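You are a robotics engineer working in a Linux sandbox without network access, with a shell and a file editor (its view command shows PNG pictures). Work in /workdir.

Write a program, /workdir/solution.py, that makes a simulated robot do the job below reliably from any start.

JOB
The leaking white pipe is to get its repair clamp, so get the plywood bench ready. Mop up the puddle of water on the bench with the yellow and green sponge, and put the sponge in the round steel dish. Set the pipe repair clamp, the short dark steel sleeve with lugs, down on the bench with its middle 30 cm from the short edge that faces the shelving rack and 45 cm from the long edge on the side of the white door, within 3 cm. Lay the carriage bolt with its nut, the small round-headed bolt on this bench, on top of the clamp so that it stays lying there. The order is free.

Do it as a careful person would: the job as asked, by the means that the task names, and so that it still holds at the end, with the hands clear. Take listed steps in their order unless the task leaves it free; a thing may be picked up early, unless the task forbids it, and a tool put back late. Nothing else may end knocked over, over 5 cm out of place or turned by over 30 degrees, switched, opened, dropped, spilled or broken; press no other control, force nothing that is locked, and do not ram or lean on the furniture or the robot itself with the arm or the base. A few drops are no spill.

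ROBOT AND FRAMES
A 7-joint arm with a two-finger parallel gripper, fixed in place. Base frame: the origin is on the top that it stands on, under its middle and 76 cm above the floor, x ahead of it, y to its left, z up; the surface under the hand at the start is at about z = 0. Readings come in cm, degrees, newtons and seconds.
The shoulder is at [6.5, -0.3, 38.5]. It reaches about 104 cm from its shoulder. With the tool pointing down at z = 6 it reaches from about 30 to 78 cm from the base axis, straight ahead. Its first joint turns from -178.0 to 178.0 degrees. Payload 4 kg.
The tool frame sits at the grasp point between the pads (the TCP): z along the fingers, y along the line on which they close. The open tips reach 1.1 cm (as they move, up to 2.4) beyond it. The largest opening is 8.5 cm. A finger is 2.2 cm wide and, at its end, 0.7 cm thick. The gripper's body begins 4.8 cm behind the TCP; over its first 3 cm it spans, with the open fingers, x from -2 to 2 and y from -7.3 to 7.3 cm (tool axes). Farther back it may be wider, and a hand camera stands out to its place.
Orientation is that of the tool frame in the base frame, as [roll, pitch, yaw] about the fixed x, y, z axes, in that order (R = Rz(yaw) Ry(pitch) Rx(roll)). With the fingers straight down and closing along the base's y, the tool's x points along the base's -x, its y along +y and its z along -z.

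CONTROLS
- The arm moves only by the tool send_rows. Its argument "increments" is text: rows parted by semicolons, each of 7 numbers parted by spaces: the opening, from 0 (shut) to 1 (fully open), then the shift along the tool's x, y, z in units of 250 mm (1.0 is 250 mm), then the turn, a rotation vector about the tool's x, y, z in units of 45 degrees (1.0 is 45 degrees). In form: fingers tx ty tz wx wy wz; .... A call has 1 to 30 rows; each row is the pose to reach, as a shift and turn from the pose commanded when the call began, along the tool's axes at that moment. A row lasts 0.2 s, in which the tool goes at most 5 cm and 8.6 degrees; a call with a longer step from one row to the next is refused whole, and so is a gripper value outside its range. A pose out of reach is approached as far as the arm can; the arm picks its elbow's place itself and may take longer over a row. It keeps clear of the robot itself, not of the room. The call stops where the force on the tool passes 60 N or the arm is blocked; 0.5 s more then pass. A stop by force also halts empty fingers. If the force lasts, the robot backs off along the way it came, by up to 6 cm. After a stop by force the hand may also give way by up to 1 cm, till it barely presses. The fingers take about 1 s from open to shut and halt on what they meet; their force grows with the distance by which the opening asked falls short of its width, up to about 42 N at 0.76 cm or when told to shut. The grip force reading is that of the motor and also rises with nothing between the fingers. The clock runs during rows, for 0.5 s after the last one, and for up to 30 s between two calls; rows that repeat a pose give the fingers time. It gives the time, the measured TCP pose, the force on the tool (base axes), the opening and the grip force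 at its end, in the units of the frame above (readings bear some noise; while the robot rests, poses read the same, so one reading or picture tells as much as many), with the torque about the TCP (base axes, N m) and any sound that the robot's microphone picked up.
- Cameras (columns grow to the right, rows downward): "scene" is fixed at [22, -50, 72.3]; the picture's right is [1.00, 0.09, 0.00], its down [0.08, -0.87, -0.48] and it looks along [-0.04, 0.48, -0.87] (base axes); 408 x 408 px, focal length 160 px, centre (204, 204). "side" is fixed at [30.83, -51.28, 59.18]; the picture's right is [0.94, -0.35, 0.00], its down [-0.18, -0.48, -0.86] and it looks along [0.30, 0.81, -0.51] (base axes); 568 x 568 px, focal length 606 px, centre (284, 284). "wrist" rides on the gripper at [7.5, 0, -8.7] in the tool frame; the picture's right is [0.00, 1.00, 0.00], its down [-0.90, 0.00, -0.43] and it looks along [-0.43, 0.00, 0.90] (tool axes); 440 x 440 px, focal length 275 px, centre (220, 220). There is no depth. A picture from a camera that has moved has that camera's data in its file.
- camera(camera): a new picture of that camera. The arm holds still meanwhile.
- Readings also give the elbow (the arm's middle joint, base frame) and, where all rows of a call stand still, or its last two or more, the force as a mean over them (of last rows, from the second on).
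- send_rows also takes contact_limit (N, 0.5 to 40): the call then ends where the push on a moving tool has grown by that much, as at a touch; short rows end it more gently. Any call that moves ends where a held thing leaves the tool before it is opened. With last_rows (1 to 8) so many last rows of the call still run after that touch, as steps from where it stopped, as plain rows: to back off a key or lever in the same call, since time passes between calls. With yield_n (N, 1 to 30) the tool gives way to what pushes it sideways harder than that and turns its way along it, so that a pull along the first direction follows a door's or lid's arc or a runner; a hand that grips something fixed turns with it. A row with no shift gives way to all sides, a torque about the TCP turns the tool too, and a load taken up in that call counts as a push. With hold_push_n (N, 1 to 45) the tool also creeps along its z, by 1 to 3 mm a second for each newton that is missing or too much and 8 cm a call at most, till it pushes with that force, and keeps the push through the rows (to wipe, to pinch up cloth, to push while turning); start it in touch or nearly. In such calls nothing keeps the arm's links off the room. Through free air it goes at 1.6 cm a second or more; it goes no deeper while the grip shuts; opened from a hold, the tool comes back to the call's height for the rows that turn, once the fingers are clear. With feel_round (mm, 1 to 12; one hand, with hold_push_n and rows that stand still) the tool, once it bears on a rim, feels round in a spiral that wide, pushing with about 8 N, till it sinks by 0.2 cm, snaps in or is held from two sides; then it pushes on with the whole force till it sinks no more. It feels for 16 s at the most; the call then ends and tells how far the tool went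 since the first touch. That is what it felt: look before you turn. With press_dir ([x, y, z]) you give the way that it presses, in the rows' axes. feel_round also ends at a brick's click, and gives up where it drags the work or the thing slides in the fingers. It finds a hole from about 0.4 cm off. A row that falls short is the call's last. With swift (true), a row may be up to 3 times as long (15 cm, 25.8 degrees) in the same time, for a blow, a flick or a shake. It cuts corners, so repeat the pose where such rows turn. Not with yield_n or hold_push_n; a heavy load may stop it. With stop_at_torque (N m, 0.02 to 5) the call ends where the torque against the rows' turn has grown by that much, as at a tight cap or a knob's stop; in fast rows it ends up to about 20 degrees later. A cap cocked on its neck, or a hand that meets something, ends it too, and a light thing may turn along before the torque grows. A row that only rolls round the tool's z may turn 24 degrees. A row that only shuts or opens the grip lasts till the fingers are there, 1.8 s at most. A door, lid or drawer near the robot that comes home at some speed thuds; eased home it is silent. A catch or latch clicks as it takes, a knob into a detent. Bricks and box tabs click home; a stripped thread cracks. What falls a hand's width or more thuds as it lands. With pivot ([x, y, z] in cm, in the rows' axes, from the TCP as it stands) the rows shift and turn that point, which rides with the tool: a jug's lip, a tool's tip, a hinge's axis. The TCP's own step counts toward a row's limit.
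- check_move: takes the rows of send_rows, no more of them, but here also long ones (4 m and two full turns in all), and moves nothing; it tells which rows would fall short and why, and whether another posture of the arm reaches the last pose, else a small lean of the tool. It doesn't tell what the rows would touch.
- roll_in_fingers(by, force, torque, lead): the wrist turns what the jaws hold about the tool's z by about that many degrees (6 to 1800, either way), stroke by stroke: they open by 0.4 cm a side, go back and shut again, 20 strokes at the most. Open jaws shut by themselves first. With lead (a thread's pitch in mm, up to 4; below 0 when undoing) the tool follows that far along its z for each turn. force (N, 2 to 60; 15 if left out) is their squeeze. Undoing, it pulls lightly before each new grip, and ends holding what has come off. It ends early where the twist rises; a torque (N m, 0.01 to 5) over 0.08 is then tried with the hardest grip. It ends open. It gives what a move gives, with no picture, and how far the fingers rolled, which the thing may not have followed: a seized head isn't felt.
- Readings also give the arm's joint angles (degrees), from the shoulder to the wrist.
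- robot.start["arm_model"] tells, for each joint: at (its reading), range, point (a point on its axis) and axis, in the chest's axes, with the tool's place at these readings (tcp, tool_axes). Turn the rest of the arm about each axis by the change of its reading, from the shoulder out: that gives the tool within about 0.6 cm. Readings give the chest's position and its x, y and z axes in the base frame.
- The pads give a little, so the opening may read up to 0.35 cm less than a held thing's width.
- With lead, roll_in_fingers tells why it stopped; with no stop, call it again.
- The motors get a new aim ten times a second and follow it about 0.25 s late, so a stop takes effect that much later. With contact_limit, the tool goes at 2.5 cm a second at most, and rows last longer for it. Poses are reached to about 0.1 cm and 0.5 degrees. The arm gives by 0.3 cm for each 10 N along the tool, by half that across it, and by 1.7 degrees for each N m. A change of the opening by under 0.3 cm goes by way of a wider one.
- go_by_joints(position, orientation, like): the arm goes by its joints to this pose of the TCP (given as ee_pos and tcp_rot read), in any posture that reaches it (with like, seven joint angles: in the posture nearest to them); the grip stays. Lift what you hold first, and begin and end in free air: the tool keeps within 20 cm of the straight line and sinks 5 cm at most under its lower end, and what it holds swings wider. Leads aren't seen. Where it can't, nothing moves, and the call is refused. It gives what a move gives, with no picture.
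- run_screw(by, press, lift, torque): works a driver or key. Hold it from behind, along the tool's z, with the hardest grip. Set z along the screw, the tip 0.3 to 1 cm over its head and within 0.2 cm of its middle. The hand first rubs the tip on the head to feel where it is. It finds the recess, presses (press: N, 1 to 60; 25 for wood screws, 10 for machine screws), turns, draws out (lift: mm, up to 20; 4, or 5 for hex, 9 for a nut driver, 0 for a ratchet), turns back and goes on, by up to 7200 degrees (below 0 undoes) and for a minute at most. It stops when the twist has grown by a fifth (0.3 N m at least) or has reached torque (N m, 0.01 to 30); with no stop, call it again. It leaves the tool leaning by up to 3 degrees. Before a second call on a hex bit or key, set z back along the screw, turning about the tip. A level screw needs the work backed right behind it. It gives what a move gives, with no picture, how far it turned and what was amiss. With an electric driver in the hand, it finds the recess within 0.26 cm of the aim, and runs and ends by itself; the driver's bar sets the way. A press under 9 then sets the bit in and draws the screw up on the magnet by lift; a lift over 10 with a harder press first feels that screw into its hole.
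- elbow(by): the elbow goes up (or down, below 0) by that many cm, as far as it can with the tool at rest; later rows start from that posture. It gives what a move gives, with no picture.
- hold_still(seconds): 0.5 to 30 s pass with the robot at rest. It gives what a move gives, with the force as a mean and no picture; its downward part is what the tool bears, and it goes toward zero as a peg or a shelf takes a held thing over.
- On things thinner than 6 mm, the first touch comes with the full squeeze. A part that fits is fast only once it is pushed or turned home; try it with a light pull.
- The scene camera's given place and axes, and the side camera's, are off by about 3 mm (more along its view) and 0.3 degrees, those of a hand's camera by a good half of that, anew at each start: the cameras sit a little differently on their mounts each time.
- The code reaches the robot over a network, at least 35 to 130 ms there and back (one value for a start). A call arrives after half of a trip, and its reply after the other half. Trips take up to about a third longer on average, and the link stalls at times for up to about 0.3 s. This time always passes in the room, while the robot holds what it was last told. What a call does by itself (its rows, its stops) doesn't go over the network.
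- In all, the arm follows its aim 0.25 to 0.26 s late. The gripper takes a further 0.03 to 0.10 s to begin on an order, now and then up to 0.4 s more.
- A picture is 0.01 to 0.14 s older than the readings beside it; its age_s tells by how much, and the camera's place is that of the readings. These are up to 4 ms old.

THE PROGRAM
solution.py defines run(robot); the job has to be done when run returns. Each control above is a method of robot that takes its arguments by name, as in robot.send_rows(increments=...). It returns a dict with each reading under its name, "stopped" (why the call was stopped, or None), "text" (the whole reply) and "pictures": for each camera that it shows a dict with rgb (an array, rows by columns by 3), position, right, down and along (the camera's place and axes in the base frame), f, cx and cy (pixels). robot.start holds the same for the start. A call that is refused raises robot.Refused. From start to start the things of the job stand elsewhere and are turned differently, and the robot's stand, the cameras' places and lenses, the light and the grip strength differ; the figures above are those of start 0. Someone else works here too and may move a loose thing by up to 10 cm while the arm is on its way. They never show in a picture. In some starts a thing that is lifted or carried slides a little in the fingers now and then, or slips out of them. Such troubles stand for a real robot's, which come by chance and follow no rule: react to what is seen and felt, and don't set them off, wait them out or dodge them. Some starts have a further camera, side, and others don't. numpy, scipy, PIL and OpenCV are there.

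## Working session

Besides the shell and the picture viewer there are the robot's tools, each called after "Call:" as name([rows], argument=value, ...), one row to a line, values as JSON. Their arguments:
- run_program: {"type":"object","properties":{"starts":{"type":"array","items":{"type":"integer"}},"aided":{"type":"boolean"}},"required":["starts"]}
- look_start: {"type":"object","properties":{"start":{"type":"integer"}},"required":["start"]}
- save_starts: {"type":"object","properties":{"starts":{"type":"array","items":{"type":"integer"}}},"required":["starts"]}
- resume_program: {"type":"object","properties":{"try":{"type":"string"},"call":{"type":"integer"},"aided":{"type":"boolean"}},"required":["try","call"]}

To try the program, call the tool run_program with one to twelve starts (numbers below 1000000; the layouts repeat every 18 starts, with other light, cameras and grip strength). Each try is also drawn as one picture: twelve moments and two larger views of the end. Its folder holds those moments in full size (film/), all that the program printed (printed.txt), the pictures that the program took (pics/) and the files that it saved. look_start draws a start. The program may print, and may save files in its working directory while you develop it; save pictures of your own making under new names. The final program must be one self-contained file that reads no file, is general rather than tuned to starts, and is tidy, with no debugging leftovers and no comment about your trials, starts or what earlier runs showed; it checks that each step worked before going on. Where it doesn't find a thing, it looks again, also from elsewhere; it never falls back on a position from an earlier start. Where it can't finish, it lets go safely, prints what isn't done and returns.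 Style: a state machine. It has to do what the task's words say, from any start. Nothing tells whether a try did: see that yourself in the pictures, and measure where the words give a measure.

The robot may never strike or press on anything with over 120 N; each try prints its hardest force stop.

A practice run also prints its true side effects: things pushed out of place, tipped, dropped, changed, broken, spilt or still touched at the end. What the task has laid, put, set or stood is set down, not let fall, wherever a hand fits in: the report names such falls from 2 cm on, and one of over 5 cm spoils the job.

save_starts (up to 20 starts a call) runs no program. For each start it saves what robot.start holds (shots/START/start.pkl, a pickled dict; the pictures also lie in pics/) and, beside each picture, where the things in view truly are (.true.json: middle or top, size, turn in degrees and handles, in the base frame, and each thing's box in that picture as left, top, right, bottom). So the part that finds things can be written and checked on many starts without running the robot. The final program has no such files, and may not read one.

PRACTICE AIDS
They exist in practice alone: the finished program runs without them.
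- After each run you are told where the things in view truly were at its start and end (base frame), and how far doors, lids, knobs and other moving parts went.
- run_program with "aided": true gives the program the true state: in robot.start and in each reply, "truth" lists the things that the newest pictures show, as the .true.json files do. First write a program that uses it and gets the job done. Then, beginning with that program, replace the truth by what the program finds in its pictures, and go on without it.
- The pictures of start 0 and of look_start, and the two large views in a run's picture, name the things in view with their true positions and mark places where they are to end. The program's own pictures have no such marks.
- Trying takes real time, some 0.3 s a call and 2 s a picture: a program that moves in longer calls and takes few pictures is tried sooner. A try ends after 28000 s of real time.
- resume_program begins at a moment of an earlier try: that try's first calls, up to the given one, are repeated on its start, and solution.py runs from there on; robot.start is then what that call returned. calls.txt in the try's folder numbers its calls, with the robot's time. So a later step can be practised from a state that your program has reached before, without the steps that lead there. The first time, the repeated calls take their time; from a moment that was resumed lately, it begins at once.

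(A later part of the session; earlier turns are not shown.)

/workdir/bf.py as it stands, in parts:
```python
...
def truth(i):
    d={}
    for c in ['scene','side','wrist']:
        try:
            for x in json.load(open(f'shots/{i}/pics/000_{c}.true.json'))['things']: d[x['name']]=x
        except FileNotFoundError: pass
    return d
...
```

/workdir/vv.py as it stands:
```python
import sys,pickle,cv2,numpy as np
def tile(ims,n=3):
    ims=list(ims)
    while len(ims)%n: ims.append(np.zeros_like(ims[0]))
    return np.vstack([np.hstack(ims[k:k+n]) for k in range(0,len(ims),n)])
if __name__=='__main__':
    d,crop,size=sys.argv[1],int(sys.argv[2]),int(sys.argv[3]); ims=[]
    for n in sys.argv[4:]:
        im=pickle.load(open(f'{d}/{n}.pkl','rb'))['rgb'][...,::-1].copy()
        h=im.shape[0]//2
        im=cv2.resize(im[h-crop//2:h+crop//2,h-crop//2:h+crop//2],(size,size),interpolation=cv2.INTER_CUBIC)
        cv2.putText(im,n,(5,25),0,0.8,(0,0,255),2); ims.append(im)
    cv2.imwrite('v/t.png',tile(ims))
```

View /workdir/v/t1.png

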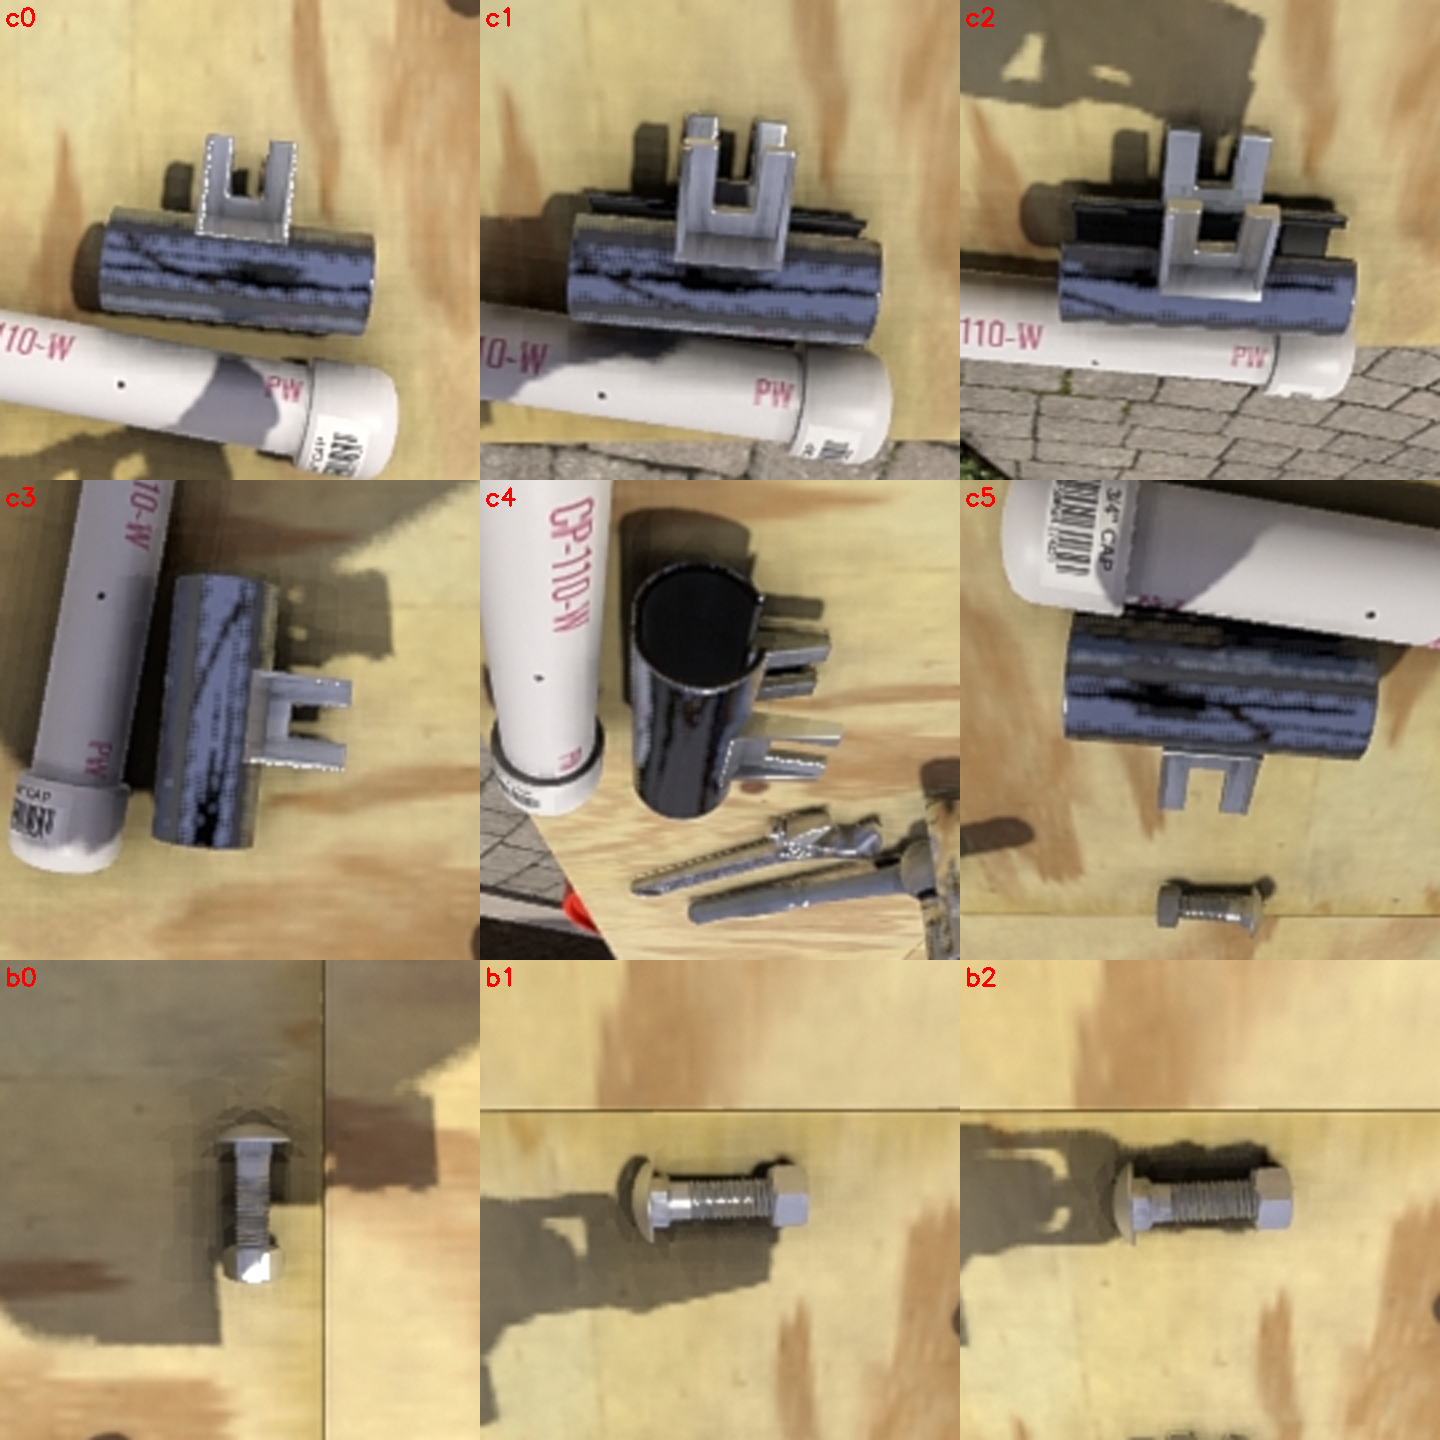

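View /workdir/v/t.png

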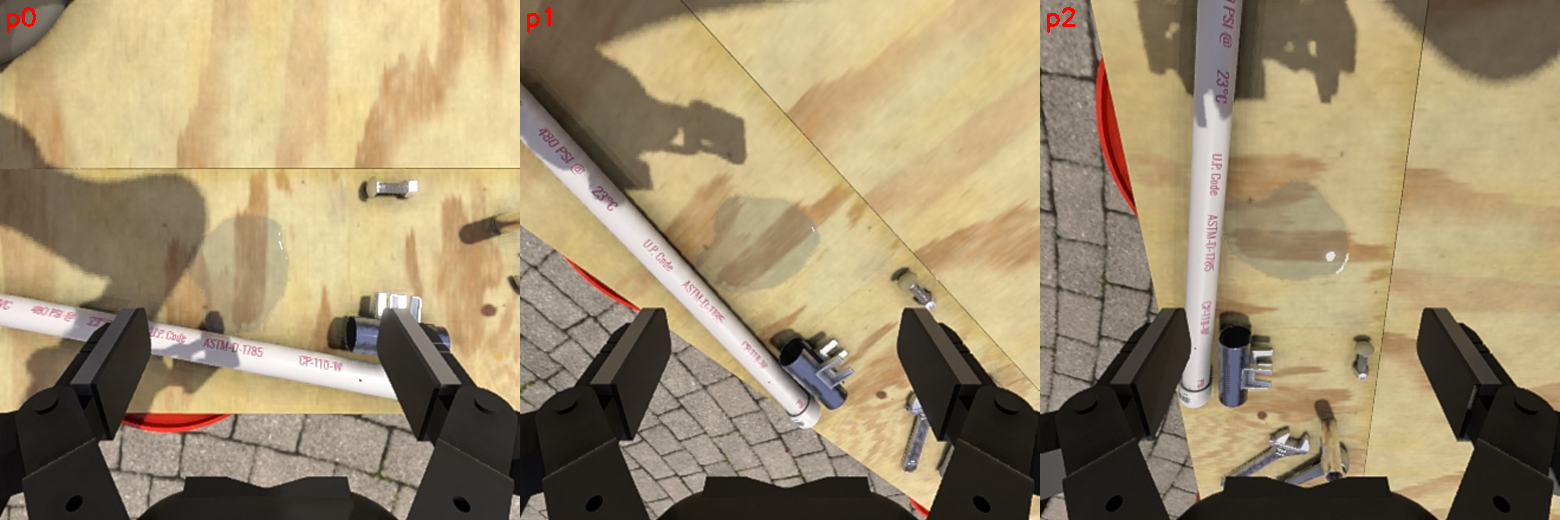

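```bash
cd /workdir; cat > tri.py <<'E'
import pickle,numpy as np,cv2
from vv import tile
P={n:pickle.load(open(f'runs/002_start15/{n}.pkl','rb')) for n in 'c0 c1 c2 c3 c4 c5 b0 b1 b2'.split()}
def ray(p,u,v):
    d=p['along']+p['right']*(u-p['cx'])/p['f']+p['down']*(v-p['cy'])/p['f']; return d/np.linalg.norm(d)
def tri(obs):
    A=np.zeros((3,3));b=np.zeros(3);L=[]
    for n,(x,y) in obs.items():
        p=P[n]; d=ray(p,130+x/2.6667,130+y/2.6667); M=np.eye(3)-np.outer(d,d);A+=M;b+=M@p['position'];L.append((M,p['position']))
    X=np.linalg.solve(A,b); return X,[round(float(np.linalg.norm(M@(X-c))),2) for M,c in L]
o=np.array([52.3,3.9,0]);F=np.array([[.777,.629,0],[-.629,.777,0],[0,0,1]])
for k,obs in dict(tipL=dict(c0=(207,135),c1=(203,141),c2=(207,202),c3=(351,202)),tipR=dict(c0=(297,142),c1=(317,150),c2=(320,204),c3=(346,290)),
   rootL=dict(c0=(196,235),c1=(195,262),c2=(200,294),c3=(252,191)),rootR=dict(c0=(289,241),c1=(302,268),c2=(302,299),c3=(247,285)),
   slot=dict(c0=(243,197),c1=(253,210),c2=(257,253),c3=(292,241)),
   lowL=dict(c1=(208,117),c2=(208,127)),lowR=dict(c1=(307,122),c2=(312,131))).items():
    X,e=tri(obs); print(k,(F@(X-o)).round(2),e)
# section view: warp c4 onto the plane a=-3.8 and a=-1.3
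def plane(p,O,e1,e2,n=500,s=60):
    g=(np.mgrid[:n,:n]-n/2)/s; X=O+g[1][...,None]*e1-g[0][...,None]*e2-p['position']; z=X@p['along']
    im=cv2.remap(p['rgb'][...,::-1].copy(),(X@p['right']/z*p['f']+p['cx']-.5).astype('f4'),(X@p['down']/z*p['f']+p['cy']-.5).astype('f4'),cv2.INTER_CUBIC)
    im=(255*(im/255.)**.6).astype('u1')
    for k in range(-4,5):
        c=int(n/2+k*s); cv2.line(im,(c,0),(c,n),(0,255,0) if k else (0,0,255),1); cv2.line(im,(0,c),(n,c),(0,255,0) if k else (0,0,255),1)
    return im
ims=[plane(P['c4'],o+F[0]*a+[0,0,2],F[1],F[2]) for a in (-3.8,-1.3)]+[plane(P['c3'],o+[0,0,3.4],F[1],F[0]),plane(P['c0'],o+[0,0,2],F[1],F[0]),plane(P['c0'],o+[0,0,3.4],F[1],F[0]),plane(P['b1'],np.array([43.6,12.5,.9]),np.array([.707,.707,0]),np.array([-.707,.707,0]))]
cv2.imwrite('v/t.png',tile(ims))
E
python3 tri.py
```

```text
tipL [-1.31  2.95  2.88] [0.09, 0.04, 0.05, 0.16]
tipR [1.28 3.04 2.84] [0.1, 0.12, 0.07, 0.22]
rootL [-1.28  0.07  3.43] [0.09, 0.04, 0.06, 0.18]
rootR [1.32 0.19 3.49] [0.11, 0.02, 0.04, 0.15]
slot [-0.02  1.34  2.99] [0.1, 0.05, 0.1, 0.17]
lowL [-1.28  2.67  0.08] [0.01, 0.01]
lowR [1.37 2.8  0.07] [0.0, 0.0]
```

View /workdir/v/t.png

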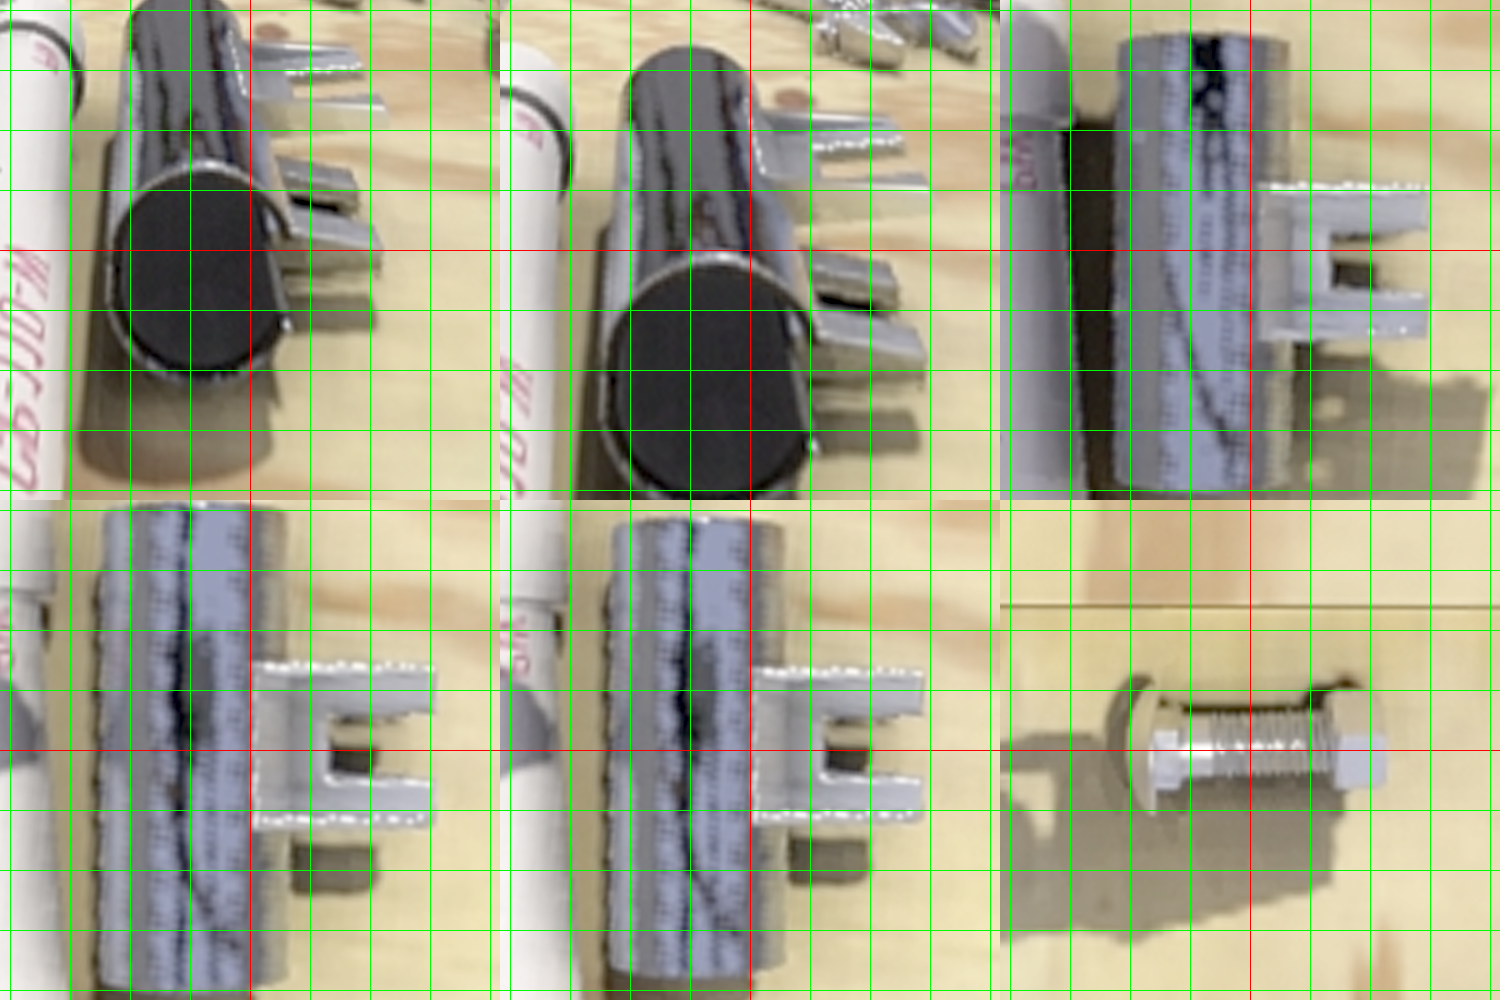

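```bash
cd /workdir; cat > xl.py <<'E'
import numpy as np, pickle, cv2
from scipy.spatial.transform import Rotation as Rot
SH=np.array([6.0,0,38.5]); UP=np.array([0,0,1.])
def rotof(r): return Rot.from_euler('xyz',r['tcp_rot'],degrees=True).as_matrix()
def tool(h,pitch=0,roll=0):
    return Rot.from_euler('ZYX',[h,-pitch,roll],degrees=True).as_matrix()@np.diag([1.,-1,-1])
def wrap(a): return (a+180)%360-180
def az(p): return np.degrees(np.arctan2(p[1],p[0]-6))
def unit(a): return np.array([np.cos(np.radians(a)),np.sin(np.radians(a)),0])
def ext(w): return 1.1+np.sqrt(5.71**2-(w/2-0.544)**2)-4.34
CAM=np.array([7.5,0,-8.7]); ALONG=np.array([-0.4307,0,0.9025])
class Arm:
    def __init__(s,robot):
        s.r=robot; s.last=robot.start; s.g=min(1,robot.start['grip_width']/8.5) if robot.start['gripper_force']<5 else 0; s.n=0; s.truth={}
        s.upd(robot.start)
    def upd(s,r):
        if 'ee_pos' in r: s.last=r; s.p=np.array(r['ee_pos']); s.R=rotof(r)
        for t in r.get('truth',[]) or []: s.truth[t['name']]=t
        return r
    def rows(s,poses,step=4.5,rstep=8.0):
        out=[];p,R=s.p,s.R
        for q,Q in poses:
            rv=Rot.from_matrix(R.T@Q).as_rotvec()
            n=int(max(1,np.ceil(np.linalg.norm(q-p)/step),np.ceil(np.degrees(np.linalg.norm(rv))/rstep)))
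            for k in range(1,n+1): out.append((p+(q-p)*k/n,R@Rot.from_rotvec(rv*k/n).as_matrix()))
            p,R=q,Q
        return out
    def send(s,rows,g=None,**kw):
        if g is not None: s.g=g
        while rows:
            part,rows=rows[:30],rows[30:]
            txt=';'.join(' '.join('%.5f'%x for x in [s.g,*(s.R.T@(q-s.p)/25),*(Rot.from_matrix(s.R.T@Q).as_rotvec()/np.radians(45))]) for q,Q in part)
            r=s.upd(s.r.send_rows(increments=txt,**kw))
            if r['stopped']: print('STOP',r['stopped']); break
        return r
    def go(s,p,R=None,g=None,step=4.0,**kw):
        R=s.R if R is None else R
        return s.send(s.rows([(np.array(p,float),R)],step),g,**kw)
    def travel(s,p,R,g=None):
        def enc(p,R):
            a=az(p); Q=Rot.from_euler('z',-a,degrees=True).as_matrix()@R@np.diag([1.,-1,-1])
            return np.array([a,np.hypot(p[0]-6,p[1]),p[2],*Rot.from_matrix(Q).as_euler('ZYX',degrees=True)])
        A,B=enc(s.p,s.R),enc(np.array(p,float),R)
        q7=s.last['joint angles'][6]
        P=[]
        for t in np.linspace(0,1,200):
            c=A+(B-A)*t
            P.append((np.array([6,0,c[2]])+c[1]*unit(c[0]),tool(c[0]+c[3],-c[4],c[5])))
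        out=[];l=P[0]
        for k,x in enumerate(P):
            if k==199 or np.linalg.norm(x[0]-l[0])>3.8 or np.degrees(Rot.from_matrix(l[1].T@x[1]).magnitude())>6.8: out.append(x); l=x
        return s.send(out,g)
    def grip(s,g,n=1):
        return s.send([(s.p,s.R)]*n,g)
    def view(s,target,R,dist):
        c=np.array(target,float)-R@ALONG*dist
        return s.travel(c-R@CAM,R)
    def pic(s,name,cam='wrist'):
        r=s.upd(s.r.camera(camera=cam)); p=r['pictures'][cam]
        p=dict(p,tcp=s.p,R=s.R,truth=r.get('truth'),width=s.last['grip_width'])
        pickle.dump(p,open(f'{name}.pkl','wb')); return p
    def say(s,m=''):
        r=s.last; print(m,'t',r['time'],r['ee_pos'],r['tcp_rot'],'F',r['force'],'T',r['wrist_torque'],'w',r['grip_width'],r['gripper_force'],'q',r['joint angles'])
    def bench(s):
        b=s.truth['plywood bench top']; h=b['yaw']+180; o=np.array(b['top'])
        return (lambda u,v,z=0: o+u*unit(h)+v*unit(h+90)+z*UP),h
E
cat > e2.py <<'E'
def run(robot):
    a=Arm(robot); B,h=a.bench()
    sp=a.truth['sponge']; c=np.array(sp['corners']); e=max(c[1]-c[0],c[2]-c[1],key=np.linalg.norm); y=np.degrees(np.arctan2(e[1],e[0])); c=np.array(sp['centre'])
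    if abs(wrap(y-az(c)))>90: y+=180
    pud=B(17,-39)
    a.travel([45,-4,25],tool(-90)); a.say('turn')
    a.view(pud,tool(h-90,0),30); a.say('pud'); a.pic('p0')
    R=tool(y,10); a.travel(c+[0,0,12],R); a.say('over'); a.pic('s0')
    a.go(c+[0,0,1.2],R); a.say('down')
    for g in (0.72,0.66,0.6,0.5):
        a.grip(g,2); a.say(f'g{g}'); 
    a.pic('s1'); a.pic('s2','side')
    a.go(a.p+[0,0,8]); a.say('lift')
    R=tool(h,10); a.travel(pud+[0,0,8],R); a.say('over pud'); a.pic('s3')
    a.go(pud+[0,0,3.4],R); a.go(pud+[0,0,2],R,step=0.3,contact_limit=3); a.say('touch'); a.pic('s4','side')
    a.upd(robot.hold_still(seconds=2)); a.say('hold'); print(a.last['text'])
    a.go(a.p+[0,0,8]); a.view(pud,tool(h-90,0),30); a.pic('p1'); a.say()
    a.travel(pud+[0,0,8],R);a.go(pud+[0,0,3.4],R); a.go(pud+[0,0,2],R,step=0.3,contact_limit=3); a.say('touch')
    z=a.p[2]
    for d in (-2,2,0): a.go(B(17,-39+d,z),R,step=0.5); a.say('wipe')
    a.go(a.p+[0,0,8]); a.view(pud,tool(h-90,0),30); a.pic('p2'); a.say()
    print(a.truth['sponge'])
E
cat xl.py e2.py > solution.py
```

```text
(no output)
```

Call:
run_program(starts=[15], aided=true)

```text
start 15: the program ran to its end; ended at 48 s after 31 calls; force stops 0; side effects: deep socket was pushed out of place; ratchet was pushed out of place; sponge is still touched; picture: runs/003_start15/film.png
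truly, at the start (base frame, cm): sponge middle [55.4, 51.1, 1.6]; steel parts dish middle [6.7, 32.7, 2.1], turned 55.0 degrees; pipe repair clamp middle [52.3, 3.9, 0.5], turned -141.0 degrees; plywood bench top top [0.7, 14.8, 0.0], turned -135.0 degrees; carriage bolt middle [43.6, 12.5, 0.9], turned -135.0 degrees; pipe repair clamp sprung half middle [52.6, 3.4, 3.0], turned to 16.4 degrees (shut 0.0, open 60.0); capped plastic pipe middle [38.1, -11.7, 1.7], turned -55.0 degrees; 3/8 inch hex nut middle [44.8, 13.7, 0.7], turned -135.0 degrees; deep 9/16 inch socket middle [53.2, 17.7, 3.2], turned -123.0 degrees; wrench sliding jaw middle [58.3, 15.0, 0.6], slid to 2.05 (shut 0.0, open 2.2); wrench thumb screw middle [60.0, 16.4, 0.5], turned to 2170.6 degrees (shut 0.0, open 2276.0); short 5/8 inch socket middle [56.5, 22.3, 4.2], turned -135.0 degrees; adjustable wrench middle [63.9, 16.3, 0.5], turned 177.0 degrees; ratchet square drive middle [56.5, 22.3, 2.8], turned to -0.0 degrees (shut 0.0, open 360.0); ratchet reversing lever middle [58.8, 21.9, 0.4], turned to -25.0 degrees (shut -25.0, open 25.0); ratchet wrench middle [63.5, 21.7, 1.1], turned -5.0 degrees
truly, at the end (base frame, cm): sponge middle [43.9, -4.5, 16.3]; steel parts dish middle [6.7, 32.7, 2.1], turned 55.0 degrees; pipe repair clamp middle [52.3, 3.9, 0.5], turned -141.0 degrees; plywood bench top top [0.7, 14.8, 0.0], turned -135.0 degrees; carriage bolt middle [43.6, 12.5, 0.9], turned -135.0 degrees; capped plastic pipe middle [38.1, -11.7, 1.7], turned -55.0 degrees; pipe repair clamp sprung half middle [52.6, 3.4, 3.0], turned to 16.4 degrees (shut 0.0, open 60.0); 3/8 inch hex nut middle [44.8, 13.7, 0.7], turned -135.0 degrees; deep 9/16 inch socket middle [52.3, 14.6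, 1.0], turned 164.0 degrees; short 5/8 inch socket middle [56.2, 16.5, 2.0], turned -171.0 degrees; adjustable wrench middle [64.1, 16.4, 0.5], turned 180.0 degrees; ratchet wrench middle [63.2, 19.5, 1.3], turned 0.0 degrees; orange bucket middle [36.3, -10.0, -20.7], turned -173.0 degrees; hose connector release collar middle [17.4, -26.0, 1.7], slid to -0.0 (shut 0.0, open 0.4); hose quick connector middle [16.2, -26.8, 1.7], turned -56.0 degrees; red supply valve lever middle [12.3, -34.9, 13.1], turned to 0.0 degrees (shut 0.0, open 90.0)
truly, parts that move: pipe repair clamp sprung half turns from 0 (shut) to 60 (open) degrees: 16.4 at the start, 16.4 to 16.4 on the way, 16.4 at the end; wrench sliding jaw slides from 0 (shut) to 22 (open) mm: 20.5 at the start, 20.5 to 20.5 on the way, 20.5 at the end; wrench thumb screw turns from 0 (shut) to 2276 (open) degrees: 2170.6 at the start, 2170.6 to 2170.6 on the way, 2170.6 at the end; ratchet square drive turns from 0 (shut) to 360 (open) degrees: -0 at the start, -0 to -0 on the way, -0 at the end; ratchet reversing lever turns from -25 (shut) to 25 (open) degrees: -25 at the start, -25 to -25 on the way, -25 at the end; hose connector release collar slides from 0 (shut) to 4 (open) mm: -0 at the start, -0 to -0 on the way, -0 at the end; red supply valve lever turns from 0 (shut) to 90 (open) degrees: 0 at the start, 0 to 0 on the way, 0 at the end
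80.0, -9.7, 83.4] F [-1.3, -0.7, 4.5] T [0.03, 0.02, 0.01] w 4.55 8.0 q [37.2, 74.9, -17.2, 48.4, 13.0, 50.8, 35.0]
lift t 18.7 [55.34, 50.7, 10.71] [-180.0, -9.6, 83.4] F [-0.8, 0.7, -1.1] T [0.02, 0.01, -0.01] w 4.48 6.2 q [36.7, 68.0, -17.9, 49.4, 12.3, 56.7, 34.8]
over pud t 22.3 [40.41, -0.4, 7.77] [-179.6, -10.0, 44.9] F [-0.3, -0.3, 0.3] T [0.03, 0.02, 0.0] w 4.43 6.5 q [-17.1, 43.3, -11.9, 132.4, 13.4, -0.8, 40.3]
STOP stopped in row 3: the force on the tool changed by as much as was asked; the commanded pose now lies on the row's line, as far along as the tool got
touch t 24.7 [40.35, -0.66, 3.33] [179.7, -10.3, 45.0] F [0.1, 0.1, 2.6] T [0.02, -0.02, -0.03] w 4.48 7.7 q [-14.2, 51.2, -7.5, 132.6, 13.9, -10.0, 41.0]
hold t 27.5 [40.33, -0.66, 3.32] [179.7, -10.3, 45.0] F [0.2, -0.1, 1.7] T [0.02, 0.01, 0.01] w 4.48 6.7 q [-14.2, 51.2, -7.5, 132.6, 13.9, -10.0, 41.0]
time: 27.5
ee_pos: [40.33, -0.66, 3.32]
tcp_rot: [179.7, -10.3, 45.0]
force: [0.2, -0.1, 1.7]
mean force: [-0.15, 0.31, 2.21]
wrist_torque: [0.02, 0.01, 0.01]
grip_width: 4.48
gripper_force: 6.7
joint angles: [-14.2, 51.2, -7.5, 132.6, 13.9, -10.0, 41.0]
elbow: [37.55, -8.73, 64.65]
chest position: [0.0, 0.02, 38.48]
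chest axes: [[1.0, 0.0, 0.0], [0.0, 1.0, 0.0], [0.0, 0.0, 1.0]]
 t 32.0 [44.16, -4.47, 18.38] [179.6, 0.0, -44.7] F [0.1, 0.4, -0.1] T [0.01, -0.04, -0.01] w 4.47 6.1 q [7.3, 29.9, 19.0, 116.4, -15.4, 36.2, -22.8]
STOP stopped in row 3: the force on the tool changed by as much as was asked; the commanded pose now lies on the row's line, as far along as the tool got
touch t 38.0 [40.31, -0.84, 3.26] [-180.0, -10.0, 45.1] F [-0.3, 0.8, 3.0] T [0.01, -0.02, -0.01] w 4.52 7.0 q [-14.2, 51.2, -7.0, 132.1, 17.6, -9.2, 37.7]
wipe t 39.5 [41.63, -2.13, 3.25] [-179.8, -10.1, 45.1] F [0.1, 0.1, 1.9] T [0.02, 0.0, -0.01] w 4.47 7.2 q [-17.4, 51.3, -8.5, 129.3, 19.1, -5.9, 38.3]
wipe t 41.7 [38.94, 0.6, 3.33] [-180.0, -9.6, 45.0] F [0.6, -1.0, 2.4] T [-0.05, -0.05, 0.02] w 4.47 6.8 q [-10.3, 51.0, -5.5, 134.9, 15.6, -12.1, 36.6]
wipe t 43.1 [40.26, -0.62, 3.23] [-179.7, -10.0, 45.1] F [-1.5, 1.0, 2.0] T [0.01, 0.04, -0.02] w 4.47 7.5 q [-14.0, 51.2, -7.1, 132.1, 17.7, -9.2, 37.3]
 t 47.5 [44.0, -4.61, 18.28] [-179.9, -0.3, -45.2] F [-0.5, -0.1, -0.6] T [-0.01, -0.04, -0.02] w 4.45 5.8 q [4.7, 29.4, 15.9, 117.2, -13.5, 34.7, -24.8]
{'name': 'sponge', 'centre': [43.9, -4.5, 16.3], 'corners': [[44.9, -9.8, 16.8], [49.1, -5.7, 16.9], [43.0, 0.9, 15.9], [38.5, -3.4, 15.7]], 'top_z': 18.6}
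```

```bash
cd /workdir; head -9 runs/003_start15/printed.txt | cut -c1-200; python3 vv.py runs/003_start15 440 440 p0 p1 p2 s0 s1 s2 s3 s4
```

```text
turn t 3.3 [44.93, -4.06, 25.01] [-179.8, -0.1, -90.0] F [-0.1, -0.5, 0.5] T [-0.02, 0.01, -0.01] w 8.52 0.0 q [17.5, 24.1, 31.8, 111.4, -16.6, 48.8, -67.0]
pud t 5.5 [44.22, -4.55, 18.4] [179.8, 0.3, -44.8] F [-0.2, -0.1, -0.2] T [-0.01, -0.03, -0.02] w 8.52 0.0 q [4.5, 29.7, 15.8, 116.1, -13.2, 36.2, -24.8]
over t 10.2 [55.52, 51.04, 13.73] [179.9, -10.2, 83.6] F [-0.7, 0.8, 0.8] T [0.02, -0.01, 0.01] w 8.52 0.2 q [36.5, 65.9, -18.6, 48.5, 12.1, 59.2, 34.9]
down t 11.7 [55.37, 51.01, 2.9] [179.8, -9.7, 83.5] F [-0.3, 0.4, -0.3] T [0.0, 0.0, 0.01] w 8.52 0.1 q [37.3, 75.0, -17.1, 48.6, 13.1, 50.4, 34.9]
g0.72 t 13.1 [55.39, 51.01, 2.92] [179.7, -9.8, 83.5] F [0.9, -0.2, 1.2] T [-0.01, -0.02, 0.01] w 6.2 1.4 q [37.3, 74.9, -17.1, 48.7, 13.1, 50.3, 34.9]
g0.66 t 14.9 [55.36, 50.99, 2.94] [179.7, -9.8, 83.5] F [1.0, -0.7, 2.5] T [0.02, -0.01, -0.02] w 5.79 3.8 q [37.3, 74.8, -17.0, 49.0, 13.1, 50.0, 34.9]
g0.6 t 16.1 [55.36, 50.99, 3.01] [179.6, -9.9, 83.5] F [-0.3, -0.8, 2.9] T [-0.03, 0.0, 0.04] w 5.27 5.3 q [37.2, 74.7, -17.0, 49.0, 13.1, 50.0, 34.9]
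g0.5 t 17.3 [55.35, 51.0, 3.1] [-180.0, -9.7, 83.4] F [-1.3, -0.7, 4.5] T [0.03, 0.02, 0.01] w 4.55 8.0 q [37.2, 74.9, -17.2, 48.4, 13.0, 50.8, 35.0]
lift t 18.7 [55.34, 50.7, 10.71] [-180.0, -9.6, 83.4] F [-0.8, 0.7, -1.1] T [0.02, 0.01, -0.01] w 4.48 6.2 q [36.7, 68.0, -17.9, 49.4, 12.3, 56.7, 34.8]
```

View /workdir/v/t.png

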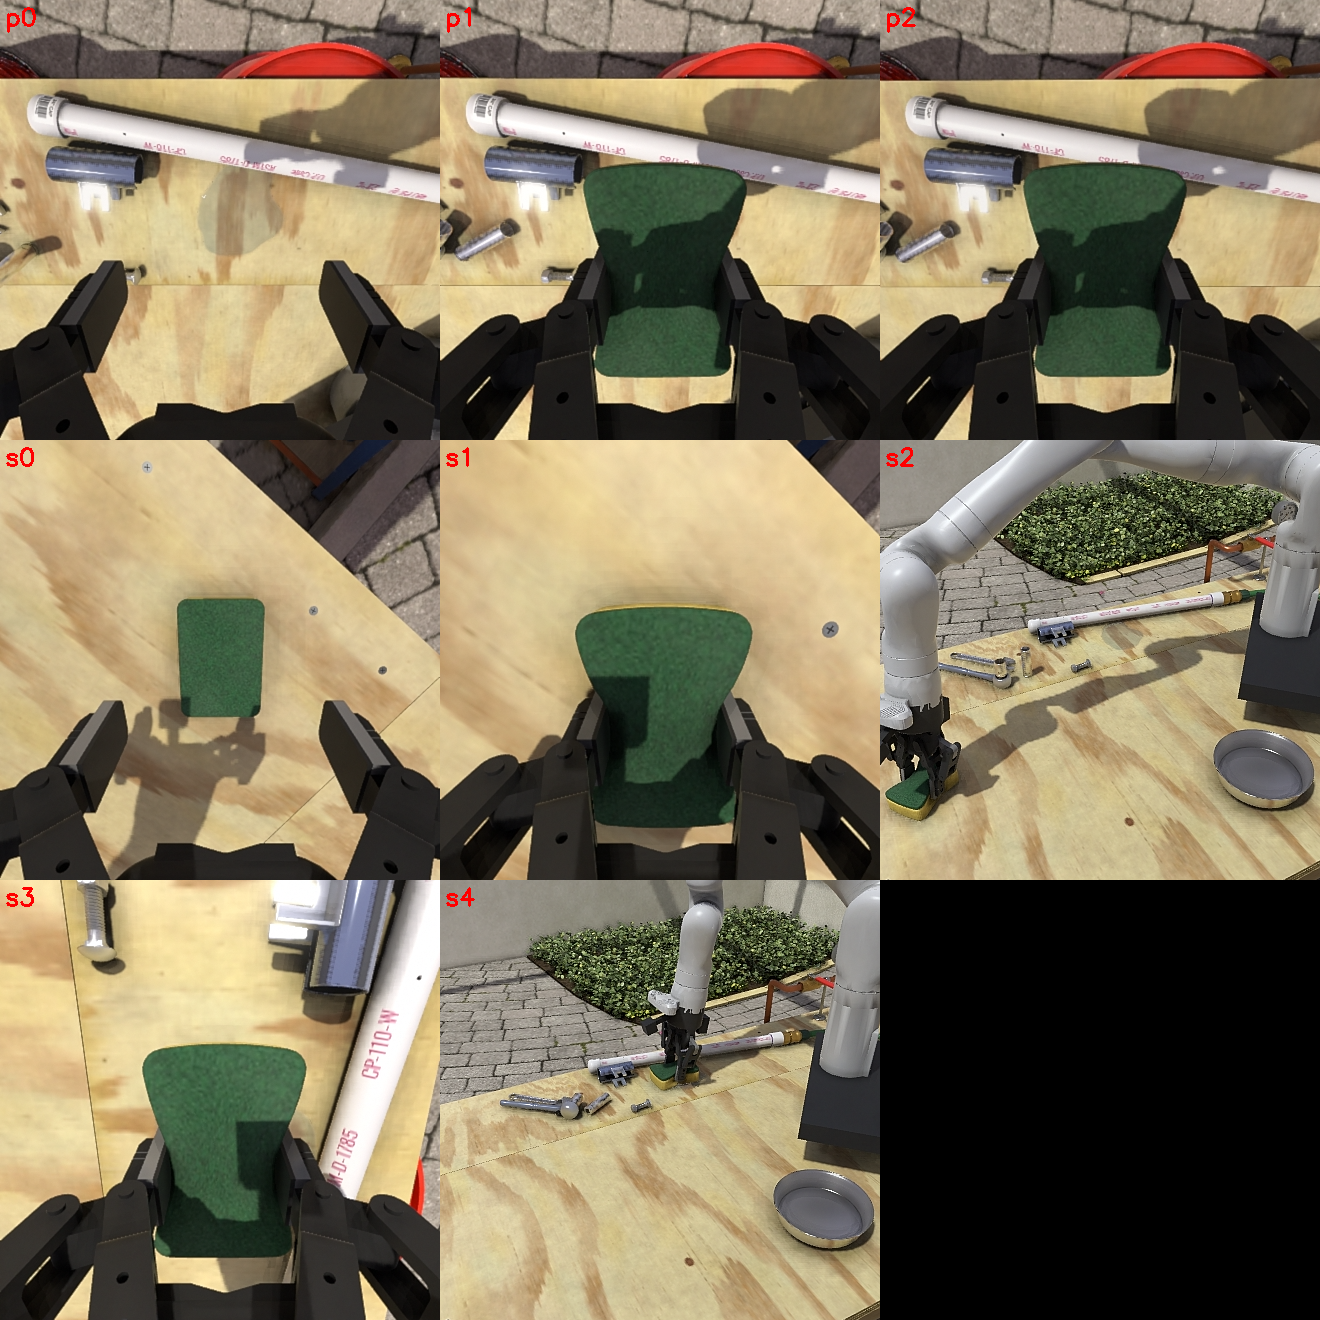

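```bash
cd /workdir; cat > e2.py <<'E'
def run(robot):
    a=Arm(robot); B,h=a.bench()
    sp=a.truth['sponge']; c=np.array(sp['corners']); e=max(c[1]-c[0],c[2]-c[1],key=np.linalg.norm); y=np.degrees(np.arctan2(e[1],e[0])); c=np.array(sp['centre'])
    if abs(wrap(y-az(c)))>90: y+=180
    pud=B(17,-39)
    a.travel([45,-4,25],tool(-90)); a.say('turn')
    def look(n):
        a.travel(B(16,-29,14),tool(h-90,0)); a.pic(n)
    look('p0')
    R=tool(y,0); a.travel(c+[0,0,14],R); a.say('over')
    a.go(c+[0,0,1.3],R); a.say('down')
    a.grip(0.55,4); a.say()
    a.go(a.p+[0,0,12]); a.say('lift')
    R=tool(h-10,0)
    def press(u,v,hold):
        a.travel(B(u,v,8),R);a.go(B(u,v,3.6),R); a.go(B(u,v,2),R,step=0.3,contact_limit=3); a.say('touch')
        if hold: a.upd(robot.hold_still(seconds=hold)); a.say('hold')
    press(15,-34.5,0); a.go(a.p+[0,0,6]); look('p1')
    press(15,-34.5,4); a.go(a.p+[0,0,6]); look('p2')
    press(15,-38,0); a.go(a.p+[0,0,6]); look('p3')
    press(15,-38,3); a.go(a.p+[0,0,6]); look('p4')
    press(15,-40.5,3); a.go(a.p+[0,0,6]); look('p5')
    print(a.truth['sponge'])
    a.upd(robot.hold_still(seconds=10)); a.say(); print(a.last['text'])
    a.grip(0.2,4); a.say();a.upd(robot.hold_still(seconds=3)); a.pic('p6'); a.pic('p7','side');  print(a.last['text'])
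E
cat xl.py e2.py > solution.py
```

```text
(no output)
```

Call:
run_program(starts=[15], aided=true)

```text
start 15: the program ran to its end; ended at 92 s after 45 calls; force stops 0; side effects: sponge is still touched; picture: runs/004_start15/film.png
truly, at the start (base frame, cm): sponge middle [55.4, 51.1, 1.6]; steel parts dish middle [6.7, 32.7, 2.1], turned 55.0 degrees; pipe repair clamp middle [52.3, 3.9, 0.5], turned -141.0 degrees; plywood bench top top [0.7, 14.8, 0.0], turned -135.0 degrees; carriage bolt middle [43.6, 12.5, 0.9], turned -135.0 degrees; pipe repair clamp sprung half middle [52.6, 3.4, 3.0], turned to 16.4 degrees (shut 0.0, open 60.0); capped plastic pipe middle [38.1, -11.7, 1.7], turned -55.0 degrees; 3/8 inch hex nut middle [44.8, 13.7, 0.7], turned -135.0 degrees; deep 9/16 inch socket middle [53.2, 17.7, 3.2], turned -123.0 degrees; wrench sliding jaw middle [58.3, 15.0, 0.6], slid to 2.05 (shut 0.0, open 2.2); wrench thumb screw middle [60.0, 16.4, 0.5], turned to 2170.6 degrees (shut 0.0, open 2276.0); short 5/8 inch socket middle [56.5, 22.3, 4.2], turned -135.0 degrees; adjustable wrench middle [63.9, 16.3, 0.5], turned 177.0 degrees; ratchet square drive middle [56.5, 22.3, 2.8], turned to -0.0 degrees (shut 0.0, open 360.0); ratchet reversing lever middle [58.8, 21.9, 0.4], turned to -25.0 degrees (shut -25.0, open 25.0); ratchet wrench middle [63.5, 21.7, 1.1], turned -5.0 degrees
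truly, at the end (base frame, cm): sponge middle [32.3, 5.6, 11.2]; steel parts dish middle [6.7, 32.7, 2.1], turned 55.0 degrees; pipe repair clamp middle [52.3, 3.9, 0.5], turned -141.0 degrees; plywood bench top top [0.7, 14.8, 0.0], turned -135.0 degrees; carriage bolt middle [43.6, 12.5, 0.9], turned -135.0 degrees; 3/8 inch hex nut middle [44.8, 13.7, 0.7], turned -135.0 degrees; capped plastic pipe middle [38.1, -11.7, 1.7], turned -55.0 degrees; pipe repair clamp sprung half middle [52.6, 3.4, 3.0], turned to 16.4 degrees (shut 0.0, open 60.0); deep 9/16 inch socket middle [53.2, 17.7, 3.2], turned -123.0 degrees; wrench sliding jaw middle [58.3, 15.0, 0.6], slid to 2.05 (shut 0.0, open 2.2); short 5/8 inch socket middle [56.5, 22.3, 4.2], turned -135.0 degrees; adjustable wrench middle [63.9, 16.3, 0.5], turned 177.0 degrees; ratchet wrench middle [63.5, 21.7, 1.1], turned -5.0 degrees; hose connector release collar middle [17.4, -26.0, 1.7], slid to -0.0 (shut 0.0, open 0.4); hose quick connector middle [16.2, -26.8, 1.7], turned -56.0 degrees
truly, parts that move: pipe repair clamp sprung half turns from 0 (shut) to 60 (open) degrees: 16.4 at the start, 16.4 to 16.4 on the way, 16.4 at the end; wrench sliding jaw slides from 0 (shut) to 22 (open) mm: 20.5 at the start, 20.5 to 20.5 on the way, 20.5 at the end; wrench thumb screw turns from 0 (shut) to 2276 (open) degrees: 2170.6 at the start, 2170.6 to 2170.6 on the way, 2170.6 at the end; ratchet square drive turns from 0 (shut) to 360 (open) degrees: -0 at the start, -0 to -0 on the way, -0 at the end; ratchet reversing lever turns from -25 (shut) to 25 (open) degrees: -25 at the start, -25 to -25 on the way, -25 at the end; hose connector release collar slides from 0 (shut) to 4 (open) mm: -0 at the start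, -0 to -0 on the way, -0 at the end; red supply valve lever turns from 0 (shut) to 90 (open) degrees: 0 at the start, 0 to 0 on the way, 0 at the end
0.0, 0.02, 0.02] w 4.93 5.9 q [3.2, 49.9, 1.6, 134.7, 13.0, -4.7, 19.6]
STOP stopped in row 4: the force on the tool changed by as much as was asked; the commanded pose now lies on the row's line, as far along as the tool got
touch t 44.8 [38.17, -1.46, 3.32] [-180.0, -0.1, 35.0] F [-0.8, -0.1, 2.3] T [0.05, -0.05, -0.03] w 4.91 5.6 q [-3.0, 49.7, -0.1, 130.1, 15.4, 0.1, 22.5]
STOP stopped in row 4: the force on the tool changed by as much as was asked; the commanded pose now lies on the row's line, as far along as the tool got
touch t 54.4 [38.13, -1.43, 3.32] [179.9, 0.1, 35.2] F [0.3, -0.5, 2.0] T [-0.01, 0.01, -0.01] w 4.93 6.4 q [-2.6, 49.7, 0.1, 130.1, 16.3, 0.3, 21.5]
hold t 58.0 [38.15, -1.49, 3.36] [-180.0, 0.1, 35.2] F [-0.6, 0.8, 1.1] T [0.05, 0.01, 0.02] w 4.93 5.5 q [-2.8, 49.6, 0.0, 130.0, 16.4, 0.5, 21.6]
STOP stopped in row 3: the force on the tool changed by as much as was asked; the commanded pose now lies on the row's line, as far along as the tool got
touch t 67.6 [39.89, -3.19, 3.29] [179.9, -0.1, 34.8] F [-1.3, -0.4, 1.6] T [-0.02, 0.02, -0.02] w 4.91 6.3 q [-6.5, 49.9, -1.3, 126.8, 17.3, 3.4, 23.3]
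hold t 71.2 [39.89, -3.19, 3.3] [179.9, -0.1, 34.8] F [0.6, 0.4, 1.7] T [0.02, 0.0, -0.02] w 4.91 5.7 q [-6.6, 49.9, -1.3, 126.8, 17.3, 3.4, 23.3]
{'name': 'sponge', 'centre': [32.3, 5.6, 12.0], 'corners': [[33.1, 0.3, 10.7], [37.6, 4.6, 10.7], [31.5, 10.9, 10.8], [27.0, 6.6, 10.7]], 'top_z': 13.8}
 t 86.0 [32.35, 5.5, 13.89] [179.9, 0.1, -44.8] F [-0.3, 1.2, -0.8] T [0.0, 0.01, 0.0] w 4.91 5.0 q [20.1, 28.5, 11.3, 139.1, -23.0, 14.1, -32.6]
time: 86.0
ee_pos: [32.35, 5.5, 13.89]
tcp_rot: [179.9, 0.1, -44.8]
force: [-0.3, 1.2, -0.8]
mean force: [0.03, -0.03, -0.19]
wrist_torque: [0.0, 0.01, 0.0]
grip_width: 4.91
gripper_force: 5.0
joint angles: [20.1, 28.5, 11.3, 139.1, -23.0, 14.1, -32.6]
elbow: [25.12, 6.56, 75.5]
chest position: [0.0, 0.02, 38.48]
chest axes: [[1.0, 0.0, 0.0], [0.0, 1.0, 0.0], [0.0, 0.0, 1.0]]
 t 88.2 [32.37, 5.51, 13.95] [180.0, 0.1, -44.8] F [-0.6, -0.2, -0.9] T [0.01, -0.02, -0.02] w 2.36 17.5 q [20.2, 28.4, 11.4, 139.1, -22.9, 14.2, -32.6]
time: 91.8
ee_pos: [32.36, 5.51, 13.94]
tcp_rot: [180.0, 0.1, -44.8]
force: [-0.3, 0.3, -0.7]
mean force: [-0.05, 0.08, -0.24]
wrist_torque: [0.04, 0.01, 0.02]
grip_width: 2.32
gripper_force: 17.2
joint angles: [20.2, 28.4, 11.4, 139.1, -22.9, 14.2, -32.6]
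elbow: [25.12, 6.56, 75.5]
chest position: [0.0, 0.02, 38.48]
chest axes: [[1.0, 0.0, 0.0], [0.0, 1.0, 0.0], [0.0, 0.0, 1.0]]
```

```bash
cd /workdir; python3 - <<'E'
import pickle,cv2
from vv import tile
ims=[cv2.resize(pickle.load(open(f'runs/004_start15/p{k}.pkl','rb'))['rgb'][0:220,110:330,::-1].copy(),(400,400),interpolation=cv2.INTER_CUBIC) for k in range(7)]
ims.append(cv2.resize(pickle.load(open(f'runs/004_start15/p7.pkl','rb'))['rgb'][100:350,100:350,::-1].copy(),(400,400)))
cv2.imwrite('v/t.png',tile(ims,4))
E
```

```text
(no output)
```

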